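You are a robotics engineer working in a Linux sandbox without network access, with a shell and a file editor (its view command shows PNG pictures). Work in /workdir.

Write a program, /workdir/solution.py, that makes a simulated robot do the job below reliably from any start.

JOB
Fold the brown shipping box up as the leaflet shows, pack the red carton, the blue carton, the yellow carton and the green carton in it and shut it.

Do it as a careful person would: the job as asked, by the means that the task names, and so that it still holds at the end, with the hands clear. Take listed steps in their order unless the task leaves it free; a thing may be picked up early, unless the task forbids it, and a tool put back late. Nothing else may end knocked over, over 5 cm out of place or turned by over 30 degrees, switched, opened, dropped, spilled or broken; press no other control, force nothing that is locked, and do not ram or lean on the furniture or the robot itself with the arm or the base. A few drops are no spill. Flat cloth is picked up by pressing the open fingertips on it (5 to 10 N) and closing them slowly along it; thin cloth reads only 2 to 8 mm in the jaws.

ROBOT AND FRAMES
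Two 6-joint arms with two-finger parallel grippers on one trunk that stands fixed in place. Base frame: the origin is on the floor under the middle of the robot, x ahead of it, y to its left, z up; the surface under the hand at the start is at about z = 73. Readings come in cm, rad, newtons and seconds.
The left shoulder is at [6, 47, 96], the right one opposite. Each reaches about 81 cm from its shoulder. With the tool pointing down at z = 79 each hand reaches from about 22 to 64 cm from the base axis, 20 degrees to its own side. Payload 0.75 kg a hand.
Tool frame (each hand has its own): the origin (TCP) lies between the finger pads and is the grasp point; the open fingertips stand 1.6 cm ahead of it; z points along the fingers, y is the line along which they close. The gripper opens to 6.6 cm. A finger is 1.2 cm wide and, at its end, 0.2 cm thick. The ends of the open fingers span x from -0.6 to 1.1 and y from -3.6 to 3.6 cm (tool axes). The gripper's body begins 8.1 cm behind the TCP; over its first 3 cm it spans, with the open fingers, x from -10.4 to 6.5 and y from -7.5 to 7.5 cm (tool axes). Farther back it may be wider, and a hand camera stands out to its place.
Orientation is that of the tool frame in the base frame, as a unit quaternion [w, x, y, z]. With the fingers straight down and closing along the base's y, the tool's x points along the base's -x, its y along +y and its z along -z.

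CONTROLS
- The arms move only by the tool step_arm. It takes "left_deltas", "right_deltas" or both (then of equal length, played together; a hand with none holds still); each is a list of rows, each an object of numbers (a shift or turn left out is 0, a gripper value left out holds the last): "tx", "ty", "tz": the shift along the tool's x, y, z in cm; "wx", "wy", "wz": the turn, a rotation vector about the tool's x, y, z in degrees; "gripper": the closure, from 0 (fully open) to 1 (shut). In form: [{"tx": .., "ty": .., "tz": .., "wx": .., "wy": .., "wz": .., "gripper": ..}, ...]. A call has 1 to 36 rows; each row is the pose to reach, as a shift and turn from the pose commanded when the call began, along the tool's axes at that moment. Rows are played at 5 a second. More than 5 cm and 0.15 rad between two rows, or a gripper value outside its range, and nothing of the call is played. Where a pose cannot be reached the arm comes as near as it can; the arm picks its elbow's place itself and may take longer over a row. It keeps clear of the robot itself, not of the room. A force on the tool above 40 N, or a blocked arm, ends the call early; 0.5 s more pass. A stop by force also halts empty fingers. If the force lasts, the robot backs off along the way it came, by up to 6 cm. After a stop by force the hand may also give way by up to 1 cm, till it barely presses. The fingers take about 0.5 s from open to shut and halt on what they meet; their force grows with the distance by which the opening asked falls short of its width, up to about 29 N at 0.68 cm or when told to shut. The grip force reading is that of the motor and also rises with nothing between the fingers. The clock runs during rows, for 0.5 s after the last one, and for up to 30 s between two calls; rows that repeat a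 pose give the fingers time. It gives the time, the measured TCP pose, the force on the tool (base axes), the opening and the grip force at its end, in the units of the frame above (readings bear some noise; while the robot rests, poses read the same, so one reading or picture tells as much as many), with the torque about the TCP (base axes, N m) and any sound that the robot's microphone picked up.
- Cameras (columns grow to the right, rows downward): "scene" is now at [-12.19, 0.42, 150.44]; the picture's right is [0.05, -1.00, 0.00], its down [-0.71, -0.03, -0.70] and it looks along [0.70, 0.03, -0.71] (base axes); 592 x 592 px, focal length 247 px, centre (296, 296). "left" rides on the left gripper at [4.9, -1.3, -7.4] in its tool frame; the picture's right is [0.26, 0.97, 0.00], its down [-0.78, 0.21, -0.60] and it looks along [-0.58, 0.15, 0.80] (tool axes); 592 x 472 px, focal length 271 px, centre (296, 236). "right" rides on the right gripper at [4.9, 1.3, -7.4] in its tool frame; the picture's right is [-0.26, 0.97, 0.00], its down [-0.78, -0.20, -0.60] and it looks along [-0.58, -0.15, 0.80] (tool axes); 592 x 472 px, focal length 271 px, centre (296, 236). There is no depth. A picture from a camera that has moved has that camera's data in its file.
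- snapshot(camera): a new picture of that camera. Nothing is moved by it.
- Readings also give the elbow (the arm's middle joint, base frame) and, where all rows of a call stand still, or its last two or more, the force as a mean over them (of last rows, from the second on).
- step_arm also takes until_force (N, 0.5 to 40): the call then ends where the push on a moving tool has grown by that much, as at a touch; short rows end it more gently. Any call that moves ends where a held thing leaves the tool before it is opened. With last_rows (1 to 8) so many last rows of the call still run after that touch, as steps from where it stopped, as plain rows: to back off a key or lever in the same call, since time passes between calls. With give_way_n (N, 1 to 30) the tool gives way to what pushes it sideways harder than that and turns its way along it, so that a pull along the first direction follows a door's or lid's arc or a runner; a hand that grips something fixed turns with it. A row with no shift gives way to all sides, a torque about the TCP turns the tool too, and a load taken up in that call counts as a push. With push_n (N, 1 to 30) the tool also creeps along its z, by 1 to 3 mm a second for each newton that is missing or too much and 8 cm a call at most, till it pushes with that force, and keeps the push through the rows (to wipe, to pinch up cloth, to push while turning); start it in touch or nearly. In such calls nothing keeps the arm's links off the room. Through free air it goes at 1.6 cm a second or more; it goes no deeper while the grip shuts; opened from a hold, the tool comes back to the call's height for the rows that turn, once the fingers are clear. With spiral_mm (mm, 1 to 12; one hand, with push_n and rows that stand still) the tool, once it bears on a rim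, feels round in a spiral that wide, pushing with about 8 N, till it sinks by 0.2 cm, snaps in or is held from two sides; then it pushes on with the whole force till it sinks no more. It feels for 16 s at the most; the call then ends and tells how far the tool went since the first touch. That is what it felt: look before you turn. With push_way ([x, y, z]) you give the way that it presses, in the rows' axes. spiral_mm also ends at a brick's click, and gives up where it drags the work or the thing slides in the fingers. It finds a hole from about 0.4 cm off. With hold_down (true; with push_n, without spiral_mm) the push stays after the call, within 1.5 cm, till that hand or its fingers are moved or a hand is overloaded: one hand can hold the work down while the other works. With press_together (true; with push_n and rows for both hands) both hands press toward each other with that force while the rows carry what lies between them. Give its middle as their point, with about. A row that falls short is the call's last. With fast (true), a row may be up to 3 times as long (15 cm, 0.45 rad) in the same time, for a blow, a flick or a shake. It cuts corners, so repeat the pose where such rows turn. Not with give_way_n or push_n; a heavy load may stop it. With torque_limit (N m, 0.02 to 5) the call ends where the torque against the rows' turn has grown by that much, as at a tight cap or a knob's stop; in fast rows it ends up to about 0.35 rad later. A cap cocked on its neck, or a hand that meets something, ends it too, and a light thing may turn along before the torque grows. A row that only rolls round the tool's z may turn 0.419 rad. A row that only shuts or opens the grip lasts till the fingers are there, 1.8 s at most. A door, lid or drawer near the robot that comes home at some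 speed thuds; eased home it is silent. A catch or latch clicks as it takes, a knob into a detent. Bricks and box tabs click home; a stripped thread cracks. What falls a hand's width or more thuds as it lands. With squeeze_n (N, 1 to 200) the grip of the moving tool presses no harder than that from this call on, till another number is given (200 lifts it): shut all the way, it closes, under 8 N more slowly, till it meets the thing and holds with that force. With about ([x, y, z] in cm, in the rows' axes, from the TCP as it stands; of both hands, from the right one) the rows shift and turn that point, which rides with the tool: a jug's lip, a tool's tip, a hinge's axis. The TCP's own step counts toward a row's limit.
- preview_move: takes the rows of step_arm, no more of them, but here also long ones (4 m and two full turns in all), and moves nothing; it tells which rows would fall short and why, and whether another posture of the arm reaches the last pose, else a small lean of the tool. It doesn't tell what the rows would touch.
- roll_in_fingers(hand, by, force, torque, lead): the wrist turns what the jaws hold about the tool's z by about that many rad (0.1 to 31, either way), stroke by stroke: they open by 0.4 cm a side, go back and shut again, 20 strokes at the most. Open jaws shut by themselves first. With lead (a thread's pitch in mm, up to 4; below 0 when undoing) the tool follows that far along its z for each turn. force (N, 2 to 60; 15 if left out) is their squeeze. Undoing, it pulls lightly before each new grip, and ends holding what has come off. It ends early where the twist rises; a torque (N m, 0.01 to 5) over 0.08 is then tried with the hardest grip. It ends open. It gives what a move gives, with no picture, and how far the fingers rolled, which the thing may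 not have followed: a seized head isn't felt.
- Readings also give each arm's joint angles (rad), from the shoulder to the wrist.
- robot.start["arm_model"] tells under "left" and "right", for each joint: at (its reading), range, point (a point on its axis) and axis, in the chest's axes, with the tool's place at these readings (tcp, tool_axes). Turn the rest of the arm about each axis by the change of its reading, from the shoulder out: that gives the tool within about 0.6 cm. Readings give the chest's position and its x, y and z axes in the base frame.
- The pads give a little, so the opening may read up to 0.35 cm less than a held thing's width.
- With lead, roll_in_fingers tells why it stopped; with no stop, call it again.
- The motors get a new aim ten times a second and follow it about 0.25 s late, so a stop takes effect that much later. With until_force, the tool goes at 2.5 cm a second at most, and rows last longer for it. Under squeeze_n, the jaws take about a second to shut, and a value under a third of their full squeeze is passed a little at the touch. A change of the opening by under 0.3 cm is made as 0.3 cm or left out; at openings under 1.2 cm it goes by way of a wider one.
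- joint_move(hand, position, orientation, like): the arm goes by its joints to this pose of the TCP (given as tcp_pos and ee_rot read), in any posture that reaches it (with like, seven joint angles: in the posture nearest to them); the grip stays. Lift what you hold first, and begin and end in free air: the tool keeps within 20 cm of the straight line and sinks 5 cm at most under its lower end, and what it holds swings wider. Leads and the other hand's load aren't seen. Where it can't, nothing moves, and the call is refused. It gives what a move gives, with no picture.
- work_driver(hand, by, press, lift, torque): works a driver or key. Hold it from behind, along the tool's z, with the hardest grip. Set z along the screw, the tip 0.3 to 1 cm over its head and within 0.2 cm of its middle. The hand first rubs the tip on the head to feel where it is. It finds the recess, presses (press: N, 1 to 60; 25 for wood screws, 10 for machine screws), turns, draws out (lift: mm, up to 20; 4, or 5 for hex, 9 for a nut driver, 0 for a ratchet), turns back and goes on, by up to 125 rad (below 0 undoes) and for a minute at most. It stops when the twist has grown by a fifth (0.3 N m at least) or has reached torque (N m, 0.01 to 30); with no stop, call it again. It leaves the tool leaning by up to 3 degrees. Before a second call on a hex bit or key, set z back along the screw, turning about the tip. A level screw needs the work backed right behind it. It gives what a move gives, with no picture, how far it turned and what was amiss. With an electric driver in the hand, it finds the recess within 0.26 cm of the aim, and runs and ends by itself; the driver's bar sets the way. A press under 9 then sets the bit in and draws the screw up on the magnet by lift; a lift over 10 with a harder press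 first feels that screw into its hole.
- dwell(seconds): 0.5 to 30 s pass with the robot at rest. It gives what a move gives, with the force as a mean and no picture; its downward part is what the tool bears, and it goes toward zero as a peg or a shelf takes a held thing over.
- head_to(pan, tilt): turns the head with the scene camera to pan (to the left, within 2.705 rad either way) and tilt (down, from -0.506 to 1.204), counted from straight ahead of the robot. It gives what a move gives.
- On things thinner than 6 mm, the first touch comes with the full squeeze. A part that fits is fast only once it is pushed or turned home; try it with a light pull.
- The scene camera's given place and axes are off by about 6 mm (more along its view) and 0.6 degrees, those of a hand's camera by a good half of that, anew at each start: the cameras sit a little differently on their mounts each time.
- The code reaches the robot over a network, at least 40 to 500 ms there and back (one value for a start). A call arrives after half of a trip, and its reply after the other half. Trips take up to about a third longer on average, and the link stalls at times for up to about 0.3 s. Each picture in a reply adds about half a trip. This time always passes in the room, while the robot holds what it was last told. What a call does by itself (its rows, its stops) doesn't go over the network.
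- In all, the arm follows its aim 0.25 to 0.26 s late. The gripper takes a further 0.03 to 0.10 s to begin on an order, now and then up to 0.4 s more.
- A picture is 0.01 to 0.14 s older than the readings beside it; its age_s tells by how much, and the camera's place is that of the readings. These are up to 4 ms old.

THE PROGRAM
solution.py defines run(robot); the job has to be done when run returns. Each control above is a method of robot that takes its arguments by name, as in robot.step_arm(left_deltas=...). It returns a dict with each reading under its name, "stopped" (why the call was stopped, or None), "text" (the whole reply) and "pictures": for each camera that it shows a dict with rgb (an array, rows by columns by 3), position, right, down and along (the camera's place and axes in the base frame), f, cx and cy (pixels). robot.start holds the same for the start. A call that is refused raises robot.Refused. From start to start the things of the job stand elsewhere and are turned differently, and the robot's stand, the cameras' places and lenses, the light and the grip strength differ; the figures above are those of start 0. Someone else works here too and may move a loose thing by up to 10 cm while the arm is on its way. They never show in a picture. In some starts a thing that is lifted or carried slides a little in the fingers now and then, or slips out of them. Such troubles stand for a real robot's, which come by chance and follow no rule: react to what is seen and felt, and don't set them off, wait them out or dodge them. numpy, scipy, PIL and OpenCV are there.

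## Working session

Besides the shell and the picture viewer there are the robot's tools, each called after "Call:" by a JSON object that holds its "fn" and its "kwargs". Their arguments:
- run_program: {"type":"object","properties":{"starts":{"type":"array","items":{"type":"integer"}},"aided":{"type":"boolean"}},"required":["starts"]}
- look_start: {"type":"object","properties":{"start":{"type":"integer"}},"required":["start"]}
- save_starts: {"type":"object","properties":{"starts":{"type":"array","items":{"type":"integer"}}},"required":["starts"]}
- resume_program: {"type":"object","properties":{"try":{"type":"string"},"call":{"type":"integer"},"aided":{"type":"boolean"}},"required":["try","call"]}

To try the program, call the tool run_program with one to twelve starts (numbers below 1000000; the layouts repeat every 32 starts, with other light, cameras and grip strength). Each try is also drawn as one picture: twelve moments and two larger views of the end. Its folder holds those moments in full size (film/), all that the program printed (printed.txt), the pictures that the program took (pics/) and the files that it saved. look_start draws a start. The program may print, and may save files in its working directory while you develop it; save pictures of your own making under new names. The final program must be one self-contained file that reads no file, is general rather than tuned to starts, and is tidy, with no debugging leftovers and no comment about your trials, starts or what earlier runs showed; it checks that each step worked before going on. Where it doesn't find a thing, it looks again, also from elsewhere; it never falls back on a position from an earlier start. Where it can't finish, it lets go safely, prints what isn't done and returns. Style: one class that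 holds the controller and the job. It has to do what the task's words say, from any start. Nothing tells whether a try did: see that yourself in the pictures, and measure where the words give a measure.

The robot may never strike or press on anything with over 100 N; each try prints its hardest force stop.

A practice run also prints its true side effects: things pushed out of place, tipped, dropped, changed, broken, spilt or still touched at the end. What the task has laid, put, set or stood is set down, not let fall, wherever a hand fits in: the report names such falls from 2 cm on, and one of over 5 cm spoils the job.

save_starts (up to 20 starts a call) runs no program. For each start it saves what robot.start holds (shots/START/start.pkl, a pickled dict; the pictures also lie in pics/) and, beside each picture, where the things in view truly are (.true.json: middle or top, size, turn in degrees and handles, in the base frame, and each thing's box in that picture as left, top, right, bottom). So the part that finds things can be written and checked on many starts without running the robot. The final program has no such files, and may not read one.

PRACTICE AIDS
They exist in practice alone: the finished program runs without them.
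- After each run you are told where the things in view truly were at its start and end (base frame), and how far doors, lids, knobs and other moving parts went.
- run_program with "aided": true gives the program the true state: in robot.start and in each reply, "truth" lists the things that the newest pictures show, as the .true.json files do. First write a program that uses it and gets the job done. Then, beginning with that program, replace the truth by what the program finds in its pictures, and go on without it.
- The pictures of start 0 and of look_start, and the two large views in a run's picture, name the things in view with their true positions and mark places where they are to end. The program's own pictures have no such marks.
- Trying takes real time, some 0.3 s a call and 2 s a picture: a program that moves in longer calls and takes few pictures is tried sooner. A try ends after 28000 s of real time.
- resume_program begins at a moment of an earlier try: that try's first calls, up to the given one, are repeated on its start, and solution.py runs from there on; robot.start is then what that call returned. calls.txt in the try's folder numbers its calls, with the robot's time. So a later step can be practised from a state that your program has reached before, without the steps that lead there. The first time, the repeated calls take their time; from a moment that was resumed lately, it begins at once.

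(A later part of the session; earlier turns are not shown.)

```bash
cd /workdir; cat src/3eye.py
```

```text
    # Pictures

    def camera_mount(self, hand):
        picture = self.robot.start["pictures"][hand]
        tip, tool = self.forward(hand, self.joints(hand))[:2]
        return (picture["position"] - tip) @ tool, tool.T @ frame(picture["along"], np.array(picture["right"]))

    @staticmethod
    def white_balance(picture):
        """Gains that give the table its usual green."""
        ground = np.array([(x, y, TABLE) for x in range(28, 58) for y in range(-45, 46)]) - picture["position"]
        local = ground @ np.column_stack([picture["right"], picture["down"], picture["along"]])
        centre = np.array([picture["cx"], picture["cy"]])
        pixels = local[:, :2] / np.maximum(local[:, 2:], 1) * picture["f"]
        columns, rows = (pixels[(abs(pixels) < centre - 1).all(1)] + centre).astype(int).T
        colours = cv2.blur(picture["rgb"], (5, 5))[rows, columns].astype(float)
        colours = colours[(abs(colours.sum(1) - 360) < 180) & (colours[:, 0] < 0.97 * colours[:, 1])]
        return TABLE_COLOUR / np.median(colours / colours[:, 1:2], 0) if len(colours) > 50 else np.ones(3)

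    def develop(self, name, picture):
        """A picture with what is needed to measure in it; its card image is 1 on card and -1 on the table."""
        rgb = cv2.GaussianBlur((picture["rgb"] * self.balance[name]).astype(np.float32), (0, 0), 0.7)
        total = rgb.sum(2)
        hue = (rgb[..., 0] - rgb[..., 1]) / (total + 30)
        card = (hue + np.interp(total, (540, 700), (0, 0.02))) * np.interp(total, (500, 600, 680), (20, 35, 70))
        shot = SimpleNamespace(name=name, rgb=rgb, card=np.clip(card, -1.3, 1.3).astype(np.float32), f=picture["f"],
                               centre=np.array([picture["cx"], picture["cy"]]) - 0.5)
        if name == "scene":
            shot.mount = np.array(picture["position"]), frame(picture["along"], np.array(picture["right"]))
            return shot
        shot.mount, shot.joints, shot.gap = self.mount[name], self.joints(name), self.width(name)
        tip, tool = self.forward(name, shot.joints + self.state[OFFSET[name]])[:2]
        view, fingers = self.view(shot, self.state), np.zeros(total.shape, np.uint8)
        for side in (1, -1):
            pixels = view.project(tip + ((FINGER + shot.gap / 2 * Y) * [1, side, 1]) @ tool.T)
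            cv2.fillConvexPoly(fingers, cv2.convexHull(pixels.astype(np.int32)), 1)
        shot.card[cv2.dilate(fingers, np.ones((7, 7))) > 0] = 0
        return shot

    def snap(self, name):
        return self.develop(name, self.robot.snapshot(camera=name)["pictures"][name])

    def view(self, shot, state):
        """Where the camera was, and the twist by which each unknown moves it."""
        (place, axes), twists = shot.mount, np.zeros((len(state), 6))
        if shot.name in HANDS:
            tip, tool, jacobian = self.forward(shot.name, shot.joints + state[OFFSET[shot.name]])
            place, axes = tip + tool @ place, tool @ axes
            twists[OFFSET[shot.name]] = twist(jacobian[3:].T, tip) + np.hstack([np.zeros((6, 3)), jacobian[:3].T])
        error = state[MOUNT[shot.name]] + state[JITTER]
        place, axes = place + axes @ error[:3], axes @ turn(error[3:])
        twists[MOUNT[shot.name]] = twists[JITTER] = np.vstack([np.hstack([np.zeros((3, 3)), axes.T]),
                                                               twist(axes.T, place)])

        def project(points):
            local = (points - place) @ axes
            return local[..., :2] / np.maximum(local[..., 2:], 0.5) * shot.f + shot.centre

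        return SimpleNamespace(place=place, axes=axes, twists=twists, project=project)

    def solids(self, state):
        """The pieces of card as (panel, corners) in the base frame, and the twist by which each unknown moves them."""
        origin, axes = self.box_frame(state[PLACE])
        frames = panel_frames({name: state[k] for name, k in ANGLE.items()})
        twists = np.zeros((len(state), 6))
        twists[PLACE] = [0, 0, 0, 1, 0, 0], [0, 0, 0, 0, self.mirror, 0], twist(np.radians(self.mirror) * Z, origin)
        for name, k in ANGLE.items():
            panel, (rotation, shift) = PANELS[name], frames[name]
            twists[k] = twist(np.radians(self.mirror) * axes @ rotation @ np.cross(panel.out, Z),
                              origin + axes @ (rotation @ [*panel.hinge, CARD / 2] + shift))
        return [(name, origin + (prism(piece, CARD) @ frames[name][0].T + frames[name][1]) @ axes.T)
                for name, panel in PANELS.items() for piece in panel.pieces], twists

    @staticmethod
    def cover(solids, project, shape):
        mask = np.zeros(shape, np.uint8)
        for _, corners in solids:
            cv2.fillConvexPoly(mask, cv2.convexHull((project(corners) * 16).astype(np.int32)), 1, shift=4)
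        return mask

    def box_outline(self, shot, view, state):
        """Points on the box's silhouette, their tangents, and the twists and signs by which the unknowns move them."""
        solids, twists = self.solids(state)
        points, tangents, signs = [], [], []
        for name, corners in solids:
            sign = np.zeros(len(state))
            sign[:PLACE.start], sign[PLACE], sign[[ANGLE[crease] for crease in lineage(name)]] = -1, 1, 1
            ring = corners[cv2.convexHull(view.project(corners).astype(np.float32), returnPoints=False)[:, 0]]
            for start, end in zip(ring, np.roll(ring, -1, 0)):
                length = np.linalg.norm(end - start)
                for along in np.arange(0.3, length - 0.2, 0.4):
                    points.append(start + (end - start) * along / length)
                    tangents.append((end - start) / length)
                    signs.append(sign)
        points, tangents, signs = np.array(points), np.array(tangents), np.array(signs)
        pixels, normals = self.normals(view, points, tangents)
        mask = self.cover(solids, view.project, shot.card.shape)
        free = ~self.sample(mask, pixels, normals, np.array([2, 3.5, 5])).any(1)
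        free &= ((points - view.place) @ view.axes[:, 2] > 4) & (abs(pixels - shot.centre) < shot.centre - 3).all(1)
        return points[free], tangents[free], twists + view.twists, signs[free]

    def finger_outline(self, shot, view, state):
        tip, tool = self.forward(shot.name, shot.joints + state[OFFSET[shot.name]])[:2]
        points, tangents = [], []
        for side in (1, -1):
            corners = tip + ((FINGER_OUTLINE + shot.gap / 2 * Y) * [1, side, 1]) @ tool.T
            for start, end in zip(corners, corners[1:]):
                points.extend(start + share * (end - start) for share in np.linspace(0.15, 0.85, 10))
                tangents.extend([unit(end - start) * -side] * 10)
        signs = np.zeros((len(points), len(state)))
        signs[:, MOUNT[shot.name]] = -1
        return np.array(points), np.array(tangents), view.twists, signs

    @staticmethod
    def normals(view, points, tangents):
        pixels = view.project(points)
        ahead = view.project(points + 0.01 * tangents) - pixels
        return pixels, ahead[:, ::-1] * [1, -1] / (np.linalg.norm(ahead, axis=1)[:, None] + 1e-9)

    @staticmethod
    def sample(image, pixels, normals, steps):
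        grid = (pixels[:, None] + steps[:, None] * normals[:, None]).astype(np.float32)
        return cv2.remap(image, grid[..., 0], grid[..., 1], cv2.INTER_LINEAR)

    def edges(self, image, is_edge, pixels, normals, reach):
        """How far along each normal, within reach, the image steps down; NaN where it does not."""
        steps = np.arange(-np.ceil(reach.max()) - 4, reach.max() + 5, 0.5)
        line = self.sample(image, pixels, normals, steps)
        drop, steps = line[:, 4:-8] - line[:, 8:-4], steps[6:-6]
        merit = drop * is_edge(line[:, :-12], line[:, 12:]) * np.maximum(0, 1 - (steps / (reach[:, None] + 0.5)) ** 4)
        best, rows = np.clip(merit.argmax(1), 1, len(steps) - 2), np.arange(len(line))
        before, peak, after = (drop[rows, best + k] for k in (-1, 0, 1))
        fine = np.clip((before - after) / np.minimum(before - 2 * peak + after, -1e-6) / 4, -0.5, 0.5)
        return np.where(merit.max(1) > 0, steps[best] + fine, np.nan)

    def match(self, shot, state, outline, image, is_edge, reaches):
        """An iterated Kalman update that draws an outline onto the image's edges, starting from a guess."""
        prior = np.linalg.inv(self.spread)
        fit = SimpleNamespace(state=state, spread=self.spread, support=0, conflict=0)
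        for limit in reaches:
            view = self.view(shot, fit.state)
            points, tangents, twists, signs = outline(shot, view, fit.state)
            if len(points) < 5:
                break
            pixels, normals = self.normals(view, points, tangents)
            scale = shot.f / ((points - view.place) @ view.axes[:, 2])
            slope = np.c_[normals, -(normals * (pixels - shot.centre)).sum(1) / shot.f] @ view.axes.T * scale[:, None]
            jacobian = np.hstack([np.cross(points, slope), slope]) @ twists.T * signs
            doubt = np.sqrt((jacobian @ self.spread * jacobian).sum(1))
            reach = np.minimum(limit * scale, 4 * doubt) + 1.5
            offsets = self.edges(image, is_edge, pixels, normals, reach)
            found = ~np.isnan(offsets)
            jacobian, offsets, noise = jacobian[found], offsets[found], (0.2 + reach / 6)[found]
            step = np.zeros(len(state))
            for wide in (3, 2, 1, 1):
                weight = 1 / (1 + ((offsets - jacobian @ step) / (wide * noise)) ** 2) / (3 * noise) ** 2
                fit.spread = np.linalg.inv(prior + jacobian.T @ (jacobian * weight[:, None]))
                step = fit.spread @ (jacobian.T @ (weight * offsets) - prior @ (fit.state - self.state))
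            fit.state = fit.state + step
            fit.support = int((abs(offsets - jacobian @ step) < 1.5 * noise).sum())
            inside, outside = self.sample(shot.card, pixels, normals, np.array([-4, 4])).T
            fit.conflict = int((((inside < -0.6) & (outside < -0.6)) | ((inside > 0.6) & (outside > 0.6))).sum())
        return fit

    def accept(self, fit):
        self.state, self.spread = fit.state, (fit.spread + fit.spread.T) / 2
        self.state[JITTER], self.spread[JITTER], self.spread[:, JITTER] = 0, 0, 0
        self.loosen(JITTER, FIRST_DOUBT[JITTER])

    def loosen(self, where, doubt):
        added = np.zeros(len(self.state))
        added[where] = np.square(doubt)
        self.spread += np.diag(added)

    def expect(self, name, angle, doubt=6):
        """Sets what a crease's angle should be after it was worked on."""
        self.state[ANGLE[name]], self.spread[ANGLE[name]], self.spread[:, ANGLE[name]] = angle, 0, 0
        self.loosen(ANGLE[name], doubt)

    def match_fingers(self, shot):
        """Finds how a hand's camera sits on its mount from where it sees the fingertips."""
        fit = self.match(shot, self.state.copy(), self.finger_outline, -shot.rgb.mean(2),
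                         lambda inside, outside: (inside > 0.6 * outside) & (inside > -110) & (inside > outside + 20),
                         (0.9, 0.6, 0.35, 0.2, 0.1, 0.05, 0.02))
        if fit.support >= 30:
            self.accept(fit)

    def match_box(self, shot, state):
        return self.match(shot, state, self.box_outline, shot.card,
                          lambda inside, outside: (inside > 0.4) & (outside < -0.4), (2.5, 1.6, 1, 0.6, 0.35, 0.2, 0.15))

    def search(self, shot, state, span, turns):
        """The place, within a span and these turns of a guess, where the box's silhouette covers the most card."""
        view, size = self.view(shot, state), 42
        centre = self.box_frame(state[PLACE])[0]
        steps = np.arange(-size - span, size + span + 1)
        ground = centre + np.dstack([*np.meshgrid(steps, steps), np.zeros((len(steps),) * 2)])
        pixels = view.project(ground).astype(np.float32)
        seen = cv2.remap(np.sign(shot.card) * (abs(shot.card) > 0.5), pixels[..., 0], pixels[..., 1], cv2.INTER_LINEAR)

        def shadow(corners):
            stretch = (view.place[2] - TABLE) / np.maximum(view.place[2] - corners[:, 2:], 2)
            return (view.place + (corners - view.place) * stretch - centre)[:, :2] + size

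        results = []
        for degrees in turns:
            guess = state.copy()
            guess[PLACE] += 0, 0, degrees
            mask = self.cover(self.solids(guess)[0], shadow, (2 * size + 1,) * 2)
            pattern = 2.0 * mask - cv2.dilate(mask, np.ones((7, 7)))
            _, score, _, (x, y) = cv2.minMaxLoc(cv2.matchTemplate(seen, pattern.astype(np.float32), cv2.TM_CCORR))
            guess[PLACE] += x - span, self.mirror * (y - span), 0
            results.append((score, guess))
        return max(results, key=lambda result: result[0])

    def scan(self, shot, state, name):
        """The state with the angle of one crease at which the silhouette covers the most card."""
        view, results = self.view(shot, state), []
        area = ((view.place[2] - TABLE) / shot.f) ** 2
        for angle in [state[ANGLE[name]], *range(-36 if "ear" in name else 0, 112, 4)]:
            guess = state.copy()
            guess[ANGLE[name]] = angle
            mask = self.cover(self.solids(guess)[0], view.project, shot.card.shape)
            results.append((shot.card[mask > 0].sum() * area - abs(angle - state[ANGLE[name]]) / 30, guess))
        return max(results, key=lambda result: result[0])[1]
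```

```bash
cd /workdir; cat src/4look.py
```

```text
    # Looking for the box

    def viewing(self, hand, eye, target, toward):
        """The pose with the hand's camera at eye, mounted toward a direction, and the target clear of the fingers."""
        (origin, axes), (place, mount) = self.box_frame(), self.mount[hand]
        tool = frame(axes @ np.subtract(target, eye), axes @ toward) @ frame(mount @ [0, -0.28, 1], X).T
        return self.to_box(Pose(origin + axes @ eye - tool @ place, tool))

    def take_view(self, hand, target, eye, towards=(-X, X)):
        """Brings the hand's camera as near to eye as it gets."""
        home = self.to_box(Pose(self.model[hand].points[0], np.eye(3))).tip - eye
        poses = [self.viewing(hand, eye + nearer * unit(home * [0.3, 1, 0]), target, toward)
                 for nearer in (0, 5, 10, 15, 21) for toward in (*towards, -self.own_side(hand))]
        self.travel(hand, self.choose(hand, lambda pose: [pose], poses, 0.1))

    @staticmethod
    def is_sound(fit):
        return fit.support >= 35 and fit.conflict <= 3 + 0.15 * fit.support

    def observe(self, camera, *creases, span=12):
        """Measures the box in a new picture, with a search if it is not where expected; tells if it was found."""
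        shot, spread = self.snap(camera), self.spread.copy()
        for searching in (False, True):
            state = self.state.copy()
            if searching:
                self.loosen(PLACE, np.array([0.4, 0.4, 1.2]) * span)
                state = self.search(shot, state, span, np.arange(-3, 3.1, 1 / 3) * span)[1]
            for name in creases:
                state = self.scan(shot, state, name)
                self.loosen(ANGLE[name], 3 + abs(state[ANGLE[name]] - self.angle(name)))
            fit = self.match_box(shot, state)
            if self.is_sound(fit):
                self.accept(fit)
                return True
            self.spread = spread.copy()
        return False

    def survey(self, hand, *creases, y=0):
        """Measures the box from above after it was touched, from elsewhere too if need be."""
        self.loosen(PLACE, (0.6, 0.6, 2))
        self.loosen(slice(PLACE.stop, None), 0.3 + 1.5 * (abs(self.state[PLACE.stop:]) > 5))
        for aside in (np.zeros(3), 7 * Y + 5 * Z, -7 * Y + 5 * Z):
            self.take_view(hand, y * Y, y * Y + 34 * Z + aside)
            if self.observe(hand, *creases):
                return
            self.park(hand)
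            self.observe("scene", *creases, span=16)
        raise RuntimeError("the box is not seen")

    def approach(self, hand, way, options, enough=0.2, neighbour=None):
        """Chooses how to go about a way, travels to its first pose and checks from there that the box has stayed."""
        option = self.choose(hand, way, options, enough, neighbour)
        self.travel(hand, way(option)[0])
        for camera in (hand, "scene"):
            self.loosen(PLACE, (0.12, 0.12, 0.3))
            fit = self.match_box(self.snap(camera), self.state.copy())
            if fit.conflict > 10 + 0.5 * fit.support:
                raise RuntimeError("the box is not where it was")
            self.accept(fit)
            if fit.support >= 20:
                break
        return option

    def find_blank(self, shot):
        """Finds the flat blank anywhere on the table, with its lid to either side."""
        found = []
        for self.mirror in (1, -1):
            self.state[PLACE] = 42, 0, 180
            found.append((*self.search(shot, self.state, 28, range(-88, 89, 4)), self.mirror))
        _, self.state, self.mirror = max(found, key=lambda result: result[0])
        self.fore, self.rear = HANDS[::self.mirror]
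        fit = self.match_box(shot, self.state.copy())
        if self.is_sound(fit):
            self.accept(fit)
        return self.is_sound(fit)

    def calibrate(self):
        """Learns the errors of both arms and all cameras by looking at the flat blank from several postures."""
        pictures = self.robot.start["pictures"]
        for hand in HANDS:
            self.match_fingers(self.develop(hand, pictures[hand]))
        if not self.find_blank(self.develop("scene", pictures["scene"])):
            for hand in HANDS:
                self.park(hand)
            if not any(self.find_blank(self.snap(camera)) for camera in ("scene", *HANDS)):
                raise RuntimeError("the flat box is not seen")
        for hand in (self.fore, self.rear):
            self.park(self.other(hand))
            own, seen = self.own_side(hand), 0
            middle = 7 * Y + 8 * own
            for target, eye, toward in ((0 * X, 36 * Z, X), (0 * X, 4 * own + 34 * Z, -X),
                                        (6 * own, 6 * own + 27 * Z, -own), (-4 * X, 5 * X + 16 * own + 27 * Z, own),
                                        (4 * X, -10 * X + 9 * own + 28 * Z, X), (0 * X, 10 * X + 28 * Z, -X + own)):
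                self.take_view(hand, middle + target, middle + eye, (toward,))
                shot = self.snap(hand)
                self.match_fingers(shot)
                fit = self.match_box(shot, self.search(shot, self.state, 8, range(-9, 10, 3))[1])
                if self.is_sound(fit):
                    self.accept(fit)
                    seen += 1
                elif not self.observe("scene"):
                    self.park(hand)
                    self.observe("scene")
            if seen < 3:
                raise RuntimeError(f"the {hand} hand does not see the flat box")
        self.park(self.rear)

    # Looking for the cartons

    def spot_carton(self, shot, name):
        """The best match of a carton in a picture, as (overlap, (x, y, yaw) in the base frame)."""
        red, green, blue = shot.rgb.transpose(2, 0, 1)
        colour = {"red": np.minimum(red - green, red - 2 * green + blue) / 0.3,
                  "blue": (blue - np.maximum(red, green)) / 0.17,
                  "yellow": np.minimum(2 * green - red - blue, 0.6 * (red - blue)) / 0.2,
                  "green": np.minimum(green - red, 1.6 * (green - blue)) / 0.28}[name]
        mask = (colour > shot.rgb.max(2) + 20).astype(np.uint8)
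        mask = cv2.morphologyEx(mask, cv2.MORPH_CLOSE, np.ones((3, 3) if shot.name == "scene" else (7, 7)))
        view, (length, width, height) = self.view(shot, self.state), CARTONS[name]
        corners = prism(whole([(length / 2, -width / 2), (length / 2, width / 2)]), height)
        best = 0, None
        for contour in cv2.findContours(mask, cv2.RETR_EXTERNAL, cv2.CHAIN_APPROX_NONE)[0]:
            blob = cv2.convexHull((contour + np.array([[-0.4, 0], [0.4, 0], [0, -0.4], [0, 0.4]]))
                                  .reshape(-1, 2).astype(np.float32))
            ray = view.axes @ [*(contour[:, 0].mean(0) - shot.centre) / shot.f, 1]
            x, y, _ = view.place + ray * (TABLE + height / 2 - view.place[2]) / min(ray[2], -0.01)

            def mismatch(place, blob=blob):
                outline = cv2.convexHull(view.project(corners @ about(Z, 20 * place[2]).T + [*place[:2], TABLE])
                                         .astype(np.float32))
                shared = cv2.intersectConvexConvex(outline, blob)[0]
                return 1 - shared / (cv2.contourArea(outline) + cv2.contourArea(blob) - shared)

            if len(contour) < 12 or not (15 < x < 78 and abs(y) < 68):
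                continue
            guess = min((np.array([x, y, yaw / 20]) for yaw in range(0, 180, 15)), key=mismatch)
            if mismatch(guess) < 0.6:
                result = minimize(mismatch, guess, method="Nelder-Mead", options=dict(
                    initial_simplex=guess + 0.4 * np.eye(4, 3), xatol=0.02, fatol=0.002))
                if 1 - result.fun > best[0]:
                    best = 1 - result.fun, result.x * [1, 1, 20]
        return best

    def note_cartons(self, shot, names, least=0.72):
        """Notes the places of those cartons that a picture shows, and gives their names."""
        matches = {name: self.spot_carton(shot, name) for name in names}
        seen = {name: place for name, (overlap, place) in matches.items() if overlap > least}
        self.cartons.update(seen)
        return set(seen)

    def find_cartons(self, names):
        missing = set(names) - self.note_cartons(self.snap("scene"), names)
        for x, y in ((42, 34), (56, 28), (32, 42), (40, 12), (56, 44)):
            for hand in HANDS:
                if missing and hand not in self.holding:
                    target = self.to_box(Pose(np.array([x, y if hand == "left" else -y, TABLE]), np.eye(3))).tip
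                    self.take_view(hand, target, target + 34 * Z + (x - 40) / 2 * X, (X, -X))
                    missing -= self.note_cartons(self.snap(hand), missing, 0.66)
                    self.park(hand)
        if missing:
            raise RuntimeError(f"the {missing.pop()} carton is not seen")
```

```bash
cd /workdir; cat src/5fold.py
```

```text
    # Steps that are checked and repeated

    def until(self, aim, done, step, *creases, tries=4):
        """Repeats a step until its aim is seen to be reached; after trouble, lets go and looks again first."""
        for _ in range(tries):
            if done():
                return
            try:
                step()
            except RuntimeError as trouble:
                print(f"{aim}: {trouble}")
                self.let_go(*HANDS)
                self.observe("scene", span=16)
                self.survey(self.fore, *creases, y=4)
                self.park(self.fore)
        if not done():
            raise RuntimeError(f"{aim} did not succeed")

    def let_go(self, *hands):
        for hand in hands:
            pose = pressed(self.aimed(hand), 0)
            self.holding.pop(hand, None)
            if pose.tip[2] < 7 or pose.gap < 4:
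                pose = pose._replace(gap=max(4, pose.gap))
                self.go(hand, pose, pose, squeeze_n=200)
                ways = [[pose, moved(pose, 6 * unit(Z - share * pose.tool[:, 2]))] for share in (1, 0, 5)]
                self.go(hand, max(ways, key=lambda way: min(0, self.room(hand, way)))[1])
        for hand in hands:
            self.park(hand)

    # Holding and moving the box

    def hold_down(self, hand, y, gap):
        """Presses the box onto the table with two spaced fingertips."""
        def way(style):
            pose = posed(np.array([0, y, CARD]), -Z, self.own_side(hand), style, gap)
            return [moved(pose, 8 * Z), moved(pose, 0.3 * Z), pose, pressed(pose, 20)]

        if self.holding.get(hand) != y:
            self.let_go(*HANDS)
            self.go(hand, *way(self.approach(hand, way, styles(38, 44, 30, 22, flips=(1,)), 0.12)), step=1.2)
            self.holding[hand] = y

    def grip_wall(self, hand, point, side, leans, further):
        """Takes a standing wall by its faces, in a way that leaves room for what further(grip) then does."""
        def way(style):
            pose = posed(point + 2 * Z, -Z, side, style, 4)
            return [moved(pose, 6 * Z), pose, *further(pose)]

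        hover, pose = way(self.approach(hand, way, styles(*leans), 0.14))[:2]
        self.go(hand, hover, pose)
        self.go(hand, pose._replace(gap=0))

    def grip_near_wall(self, y, further):
        self.grip_wall(self.rear, np.array([HALF_LENGTH, y, 0.15]), Y, (22, 26, 18, 42), further)

    def hold_front(self, spot):
        """Has the fore hand hold the box down by its rolled front wall, at this spot."""
        if self.holding.get(self.fore) != "front":
            self.let_go(*HANDS)
            self.grip_wall(self.fore, -7.8 * Y, X, (0, 10, -10, 20), lambda grip: [self.carried(grip, spot)])
            self.go(self.fore, pressed(self.aimed(self.fore), 12))
            self.holding[self.fore] = "front"
        if not self.is_at(spot):
            self.slide(self.fore, spot)

    def is_at(self, spot, slack=0.9):
        x, y, yaw = self.state[PLACE] - spot
        return np.hypot(x, y) < slack and abs(yaw) < 3 * slack

    def carried(self, pose, spot):
        return self.to_box(self.to_base(pose, spot))

    def slide(self, hand, spot):
        """Moves the box, which the hand grips, over the table."""
        start = self.aimed(hand)
        goal = self.carried(start, spot)
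        self.go(hand, pressed(start, 0), moved(pressed(goal, 0), 0.1 * Z), goal, step=1, swing=0.04)
        self.state[PLACE] = spot
        self.loosen(PLACE, (0.4, 0.4, 1.5))

    def drag(self, spot):
        """Moves the flat blank with the fingertips of both hands; they slip, so they go farther than it has to."""
        def way(hand, option):
            point, lean = option
            start = posed(np.array([*point, CARD]), -Z, self.own_side(hand), (lean, 1), 1.5)
            end = self.carried(start, self.state[PLACE] + gain * (spot - self.state[PLACE]))
            return [moved(start, 6 * Z), moved(start, 0.5 * Z), start, pressed(start, 15),
                    pressed(end, 15), end, moved(end, 5 * Z)]

        ends = [Pose(y * Y, np.eye(3)) for y in (-9, 20)]
        gain = min(1.8, 11 / max(np.linalg.norm(self.carried(end, spot).tip - end.tip) for end in ends))
        options = {hand: [((x, y), lean) for lean in (12, 28) for y in ys for x in (0, 6, -6)]
                   for hand, ys in ((self.fore, (-9, -15)), (self.rear, (20, 26, 13)))}
        chosen = {hand: self.approach(hand, partial(way, hand), options[hand], 0.1) for hand in options}
        ways = {hand: way(hand, option) for hand, option in chosen.items()}
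        self.move({hand: poses[:4] for hand, poses in ways.items()}, step=1.2)
        self.move({hand: poses[4:] for hand, poses in ways.items()}, step=0.8)
        self.state[PLACE] += gain / 1.8 * (spot - self.state[PLACE])
        self.loosen(PLACE, (2, 2, 6))
        self.let_go(*HANDS)
        self.observe("scene")

    def carry(self, spot):
        self.grip_near_wall(3, lambda grip: [self.carried(grip, spot), moved(self.carried(grip, spot), 6 * Z)])
        self.slide(self.rear, spot)
        self.let_go(self.rear)

    def bring(self, spot, slack=0.9):
        """Moves the box to a spot, by whatever it offers to hold on to."""
        def step():
            self.let_go(*HANDS)
            if self.angle("top") > 45:
                self.hold_front(spot)
                self.let_go(self.fore)
            elif self.angle("near wall") > 65:
                self.carry(spot)
            else:
                self.drag(spot)
            self.survey(self.fore, y=4)

        self.until("moving the box", lambda: self.is_at(spot, slack), step, tries=7)

    # The side walls

    @staticmethod
    def bite_path(length, start, top, most):
        """How the jaws fold a panel while the inner fingertip pins the card.

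        Gives that fingertip's distance from the crease, and (panel's angle, jaws' tilt, gap) along the
        way. The outer pad first sticks to the panel's edge, then lets it slide as the jaws close.
        """
        c, s = cos_sin(start)
        pin, stuck_at = min(5.2, 5.9 - length * c - CARD / 2 * s), length * s - 0.25

        def jaws(angle):
            c, s = cos_sin(angle)
            edge = np.array([length * c + CARD / 2 * s + pin, length * s - CARD / 2 * (c + 1)])
            stuck = bearing(*edge) - np.degrees(np.arcsin(min(1, stuck_at / np.linalg.norm(edge))))
            tilt = min(most, max(stuck, angle - 75))
            ct, st = cos_sin(tilt)
            gap = (edge @ [ct + 0.07 * st, st - 0.07 * ct] if angle - tilt < 86
                   else (CARD / 2 * (1 + c) + pin * s) / (s * ct - c * st))
            return tilt, gap, stuck

        end = start
        while end < top and (jaws(end + 1)[2] < most or end - most > 47):
            end += 1
        return pin, [(angle, *jaws(angle)[:2]) for angle in np.linspace(start, end, 9)]

    def bite(self, hand, name, along, length, top, helper=None):
        """Folds a panel on the table further between the jaws; a helper lifts one that is still flat."""
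        panel, start = PANELS[name], 12 if helper else self.angle(name)
        hinge = np.array([*panel.hinge, 0]) + along * Y

        def inner(option, pin, tilt, gap, *forces, up=0):
            return jaw(hinge, panel.out, self.own_side(hand), (option[0], 1), -pin, CARD + up, tilt, gap, *forces,
                       finger=-1)

        def way(option):
            pin, path = self.bite_path(length, start, top, option[1])
            return [inner(option, pin, path[0][1], min(JAW, path[0][2] + 1.3), up=8),
                    *(inner(option, pin + 0.6 * (tilt > 9), tilt, gap) for _, tilt, gap in path[::4])]

        leans = (30, 35, 24) if helper else (12, 6, 24, 35, 0)
        option = self.approach(hand, way, [(lean, most) for most in (42, 32) for lean in leans],
                               neighbour=helper and helper.pose)
        pin, path = self.bite_path(length, start, top, option[1])
        at, (_, tilt, gap) = partial(inner, option), path[0]
        wide = min(JAW, gap + 1.3)
        self.go(hand, at(pin, tilt, wide, up=length * cos_sin(start)[1] + 1), at(pin, tilt, wide, up=0.6), step=1.2)
        if helper:
            leaving = helper.lift()
            hinge = hinge - 0.3 * panel.out
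        self.go(hand, at(pin, tilt, wide, up=0.2), at(pin, tilt, wide, 16), step=0.5)
        self.go(hand, *[at(pin, tilt, gap, 16, 4, 0.9)] * 3, squeeze_n=9)
        if helper:
            self.go(self.other(hand), *leaving, step=1, squeeze_n=9)
        for angle, tilt, gap in path:
            self.go(hand, at(pin, tilt, gap, np.interp(angle, (120, 145), (16, 26)), 4,
                             np.interp(angle, (50, 90, 125, 145), (0.9, 0.3, 0.3, 0.6))),
                    swing=0.025, squeeze_n=9 if angle < 125 else 20)
        self.expect(name, 0.58 * angle - 3)
        self.go(hand, at(pin, tilt, min(JAW, gap + 1.5), 10), at(pin, tilt, min(JAW, gap + 3), 8),
                at(pin, tilt - 5, JAW, 2), at(pin - 0.3, tilt / 2, JAW, up=0.5), at(pin - 0.8, 0, JAW, up=2),
                at(pin - 0.8, 0, JAW, up=7), step=0.6, squeeze_n=200)

    def pinch(self, hand, at):
        """Lifts the edge of a flat side wall a little, and gives the way to let go of it.

        The outer fingertip lies on the table against the edge, the inner one on the box's floor. Their
        heights are felt first, as the tilt at which both touch must be met closely.
        """
        def fingertips():
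            pose, ideal = self.reached(hand), at(0, 0, 0, 0)
            half = pose.tool[:, 1] * np.sign(pose.tool[0, 1]) * pose.gap / 2
            return pose.tip - ideal.tip + half, pose.tip - ideal.tip - half

        def inner(pin, *rest, up=0):
            return at(edge - WALL - pin, floor + up, *rest, finger=-1)

        def lifted(angle):
            pin, (c, s) = JAW - WALL - 0.45 - 0.015 * angle, cos_sin(angle)
            across = np.array([WALL * c + CARD / 2 * s + pin, WALL * s + CARD / 2 * (1 - c) + table - floor])
            return pin, bearing(*across), np.linalg.norm(across)

        clear = WALL + 0.7
        self.go(hand, at(clear, 2, 2, JAW), at(clear, 0.55, 2, JAW), at(clear, 0.55, 2, JAW, 15), step=0.8,
                squeeze_n=200)
        floor = fingertips()[1][2]
        self.go(hand, at(clear, 0.55, 2, JAW), at(clear, 0, -6, JAW), at(clear, 0, -6, JAW, 6), step=0.6)
        table = fingertips()[0][2]
        tilt = np.degrees(np.arcsin((table - floor) / JAW)) - 0.3
        self.go(hand, at(clear, table, -6, JAW, 5), at(WALL - 0.3, table, -6, JAW, 5, 2), step=0.3)
        edge, pin = fingertips()[0][0], JAW - WALL
        self.go(hand, inner(pin, tilt, JAW, 6), inner(pin, tilt, JAW, 18))
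        self.go(hand, inner(pin - 0.35, tilt, JAW - 0.35, 18, 5, 0.3))
        self.go(hand, *(inner(*lifted(angle), 18, 5, 0.35) for angle in (4, 8, 12.5)), swing=0.012)
        pin, tilt, gap = lifted(12.5)
        return [inner(pin, tilt, gap + 0.2, 4), inner(pin, tilt, JAW, up=0.5), inner(pin - 0.5, 0, JAW, up=3),
                inner(pin - 0.5, 0, JAW, up=8)]

    def start_near_wall(self):
        """The rear hand pinches the flat near wall up far enough for the fore hand to bite it."""
        def at(style, *rest, **more):
            return jaw(np.array([HALF_LENGTH, 5.8, 0]), X, Y, style, *rest, **more)

        def way(style):
            return [at(style, WALL + 0.7, 8, 2, JAW), at(style, WALL + 0.7, 0, -6, JAW), at(style, WALL - 1, 1, 10, JAW)]

        self.bring(FLAT_SPOT, 1.3)
        self.park(self.fore)
        at = partial(at, self.approach(self.rear, way, styles(30, 35, 40, flips=(1,)), 0.14))
        helper = SimpleNamespace(pose=at(WALL, 0, 0, JAW), lift=partial(self.pinch, self.rear, at))
        self.bite(self.fore, "near wall", -5.8, WALL, 140, helper)
        self.park(self.rear)
        self.survey(self.fore, "near wall")

    def start_far_wall(self):
        """The fore hand holds the far wall flat while the rear hand tips the box's floor up."""
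        def heaved(grip, angle):
            wrist = swung(grip, grip.tip - 2 * Z, -Y, 0.6 * angle)
            return moved(wrist, swung(moved(grip, -2 * Z), pivot, -Y, angle).tip - grip.tip + 2 * Z)

        def way(style):
            pose = posed(pivot - 2.2 * X + 0.2 * Z, -Z, -Y, style, 0)
            return [moved(pose, 8 * Z), moved(pose, 0.5 * Z), pose, pressed(pose, 18)]

        pivot = np.array([-HALF_LENGTH, -4, 0.1])
        self.bring(WALL_SPOT)
        self.park(self.fore)
        self.grip_near_wall(5, lambda grip: [heaved(grip, 27), heaved(grip, 54)])
        hold = way(self.approach(self.fore, way, styles(25, 15, 35, flips=(1,))))
        self.go(self.fore, *hold, step=1.2)
        grip = self.aimed(self.rear)
        self.go(self.rear, *(heaved(grip, angle) for angle in (*range(6, 55, 6), 54, 54, 45, 36, 27)), step=0.8)
        self.expect("far wall", 22)
        self.move({self.fore: [hold[2], moved(hold[2], 4 * Z), hold[0]],
                   self.rear: [heaved(grip, angle) for angle in (25, 12, 0)]}, step=1)
        self.let_go(self.rear)
        self.survey(self.fore, "far wall")

    def raise_side_wall(self, name, spot, start):
        def step():
            if self.angle(name) < 11:
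                return start()
            self.bring(spot, 2.5)
            self.park(self.rear)
            self.bite(self.fore, name, -5, WALL, 140 if self.angle(name) < 70 else 148)
            self.survey(self.fore, name, name[:-4] + "front ear", name[:-4] + "back ear")

        self.until(f"raising the {name}", lambda: self.angle(name) > 83.5, step, name, tries=9)

    # The ears

    def twist_ear(self, name):
        """Takes an ear by its faces from above and turns it well past square, as it springs back."""
        wall, outward = PANELS[PANELS[name].parent].out, PANELS[name].out
        hand = self.fore if "front" in name else self.rear

        def at(style, angle, gap=0, up=0, place=None):
            (c, s), (ca, sa), (cp, sp) = cos_sin(87), cos_sin(angle), cos_sin(angle if place is None else place)
            rising, inward = wall * c + Z * s, Z * c - wall * s
            point = HALF_LENGTH * wall + 7.8 * outward + (0.15 + up) * Z + 2.4 * rising + 4.4 * (outward * cp + inward * sp)
            return posed(point, -rising, outward * ca + inward * sa, style, gap)

        def way(style):
            place = self.angle(name)
            start = max(place, -5)
            return [at(style, start, 4, 5, place), at(style, start, 4, 0, place), at(style, start, 2, 0, place),
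                    *(at(style, angle) for angle in (*np.linspace(start, 154, 14), 154, 154, 138, 122, 106, 90)),
                    at(style, 90, 3), at(style, 90, 3, 5)]

        self.bring(WALL_SPOT if hand == self.fore else EAR_SPOT)
        self.hold_down(self.other(hand), -11.5 * outward[1], 6)
        poses = way(self.approach(hand, way, styles(0, -10, 10)))
        self.go(hand, *poses[:2])
        self.go(hand, *poses[2:4], step=0.6)
        self.expect(name, 86, 2)
        self.go(hand, *poses[4:-1], swing=0.08)
        self.go(hand, poses[-1])
        self.survey(hand, name)

    # The front wall

    def fork_up(self, hand, hinge, length, pivot, rise, sag, top, rest):
        """Swings the free end of the blank up and back with open jaws.

        The other hand, which grips the box, first tips it about a pivot so that the end rises off the table.
        """
        holder, out = self.other(hand), np.sign(hinge[1]) * Y
        tilt = np.degrees(rise / (abs(hinge[1] - pivot) + length))
        lift, lowest = rise - length * cos_sin(tilt)[1], np.degrees(np.arcsin(rise / length))

        def at(style, angle, up=0, away=0):
            (c, s), (ct, st) = cos_sin(angle), cos_sin(max(48, angle))
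            return jaw(hinge, out, X, style, length * c - 2.6 * ct + away, up + length * s - 2.6 * st, -42, 4.6)

        def way(style):
            return [at(style, tilt, lift + 3, 3.5), at(style, tilt, lift - sag, 3.5),
                    *(at(style, angle) for angle in np.linspace(lowest, top, 5))]

        def tipped(share):
            return swung(grip, pivot * Y, np.cross(out, Z), share * tilt)

        at = partial(at, self.approach(hand, way, styles(0, 15, -15)))
        grip, shares = pressed(self.aimed(holder), 0), np.linspace(1, 0, 5)
        self.move({holder: [grip, tipped(1)], hand: [at(tilt, lift + 3, 3.5), at(tilt, lift - sag, 3.5)]},
                  step=0.8, swing=0.03)
        self.go(hand, at(tilt, lift - sag), step=0.8)
        self.move({holder: [*map(tipped, shares), pressed(grip, 14)],
                   hand: [at(np.degrees(np.arcsin((rise - share * lift) / length)), share * lift) for share in shares]},
                  step=0.6)
        self.go(hand, *map(at, (*np.linspace(lowest, top, 14), top, top, *np.linspace(top, rest, 8))), step=1.3)
        self.go(hand, at(rest, 0.5, 1.5), at(rest, 4, 5), step=1.2)

    def crease_front(self):
        self.bring(FRONT_SPOT)
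        self.let_go(*HANDS)
        self.grip_near_wall(3, lambda grip: [swung(grip, 32.2 * Y, -X, 5)])
        self.expect("front", 0, 0.5)
        self.fork_up(self.fore, np.array([3, -HALF_WIDTH, CARD / 2]), 10, 32.2, 4.5, 1.3, 92, 56)
        self.expect("front", 48)
        self.let_go(self.rear)
        self.survey(self.fore, "front", y=-4)

    def roll_front(self):
        """Stands the front wall up with the outer finger and rolls its inner half over the ears with the other."""
        hand, at = self.fore, partial(jaw, np.array([0, -HALF_WIDTH, CARD / 2]), -Y, X)

        def way(style):
            poses = [at(style, 8.5 * c + 0.3, 8.5 * s, -42, 5.9, finger=-1)
                     for c, s in map(cos_sin, np.linspace(self.angle("front") - 12, 84, 4))]
            for dip, tilt in ((-90, -42), (-60, -42), (-30, -38), (0, -30), (25, -20), (45, -12), (65, -4)):
                (c, s), (ct, st) = cos_sin(dip), cos_sin(min(90, dip + 90))
                x, z = 0.7 * st + 3.1 * c + CARD / 2 * s, 4.8 + 0.7 * ct - 3.1 * s + CARD / 2 * c
                gap = 5.9 if dip < 0 else (x + np.interp(dip, (0, 25, 45), (0.85, 0.45, 0.25))) / cos_sin(tilt)[0]
                poses.append(at(style, -x, z, tilt, gap, np.interp(dip, (-90, -30, 25), (0, 6, 9)),
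                                np.interp(dip, (-30, 25), (4, 0)), finger=-1))
            return [moved(poses[0], -2 * Y + 2 * Z), moved(poses[0], -2 * Y), *poses]

        def clamp(tilt, gap):
            return at(style, 0.15, 1.65, tilt, gap, squeeze=JAW)

        self.bring(FRONT_SPOT, 1.5)
        self.hold_down(self.rear, 3, 2)
        style = self.approach(hand, lambda style: way(style)[:11], styles(0, 15))
        poses = way(style)
        self.go(hand, *poses[:7], step=1)
        self.go(hand, *poses[7:], step=0.4)
        self.go(hand, at(style, 0.15, 1.65, 4, 2.4), step=0.4)
        self.go(hand, clamp(4, 2), clamp(4, 2))
        if self.width(hand) > 1.3:
            self.go(hand, *(clamp(*pair) for pair in ((-2, 1.8), (-8, 1.5), (-14, 1.3), (-7, 1.1))), swing=0.04)
        self.go(hand, clamp(0, 1), clamp(0, 1), swing=0.04)
        for name, angle in (("front", 90), ("top", 85), ("inner", 95)):
            self.expect(name, angle, 1)
        self.let_go(*HANDS)
        self.survey(hand, "front", "inner")

    def press_front(self):
        """Pushes the inner wall's tabs home into their slots."""
        def way(style):
            pose = posed(np.array([0, -7.9, 5.15]), -Z, -Y, style, 5)
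            return [moved(pose, 5 * Z), moved(pose, 0.5 * Z), *[pressed(pose, 26)] * 3, pose, moved(pose, 4 * Z)]

        self.let_go(*HANDS)
        self.go(self.fore, *way(self.approach(self.fore, way, styles(0, 15))), step=0.8)
        self.expect("top", 90, 1)
        self.expect("inner", 90, 1)

    def close_front(self):
        def step():
            if self.angle("front") < 30:
                return self.crease_front()
            self.roll_front()
            if self.angle("front") > 80:
                self.press_front()
                self.survey(self.fore, "front")

        self.until("rolling the front wall", lambda: min(self.angle("front"), self.angle("top")) > 82, step,
                   "front", "inner", tries=6)
```

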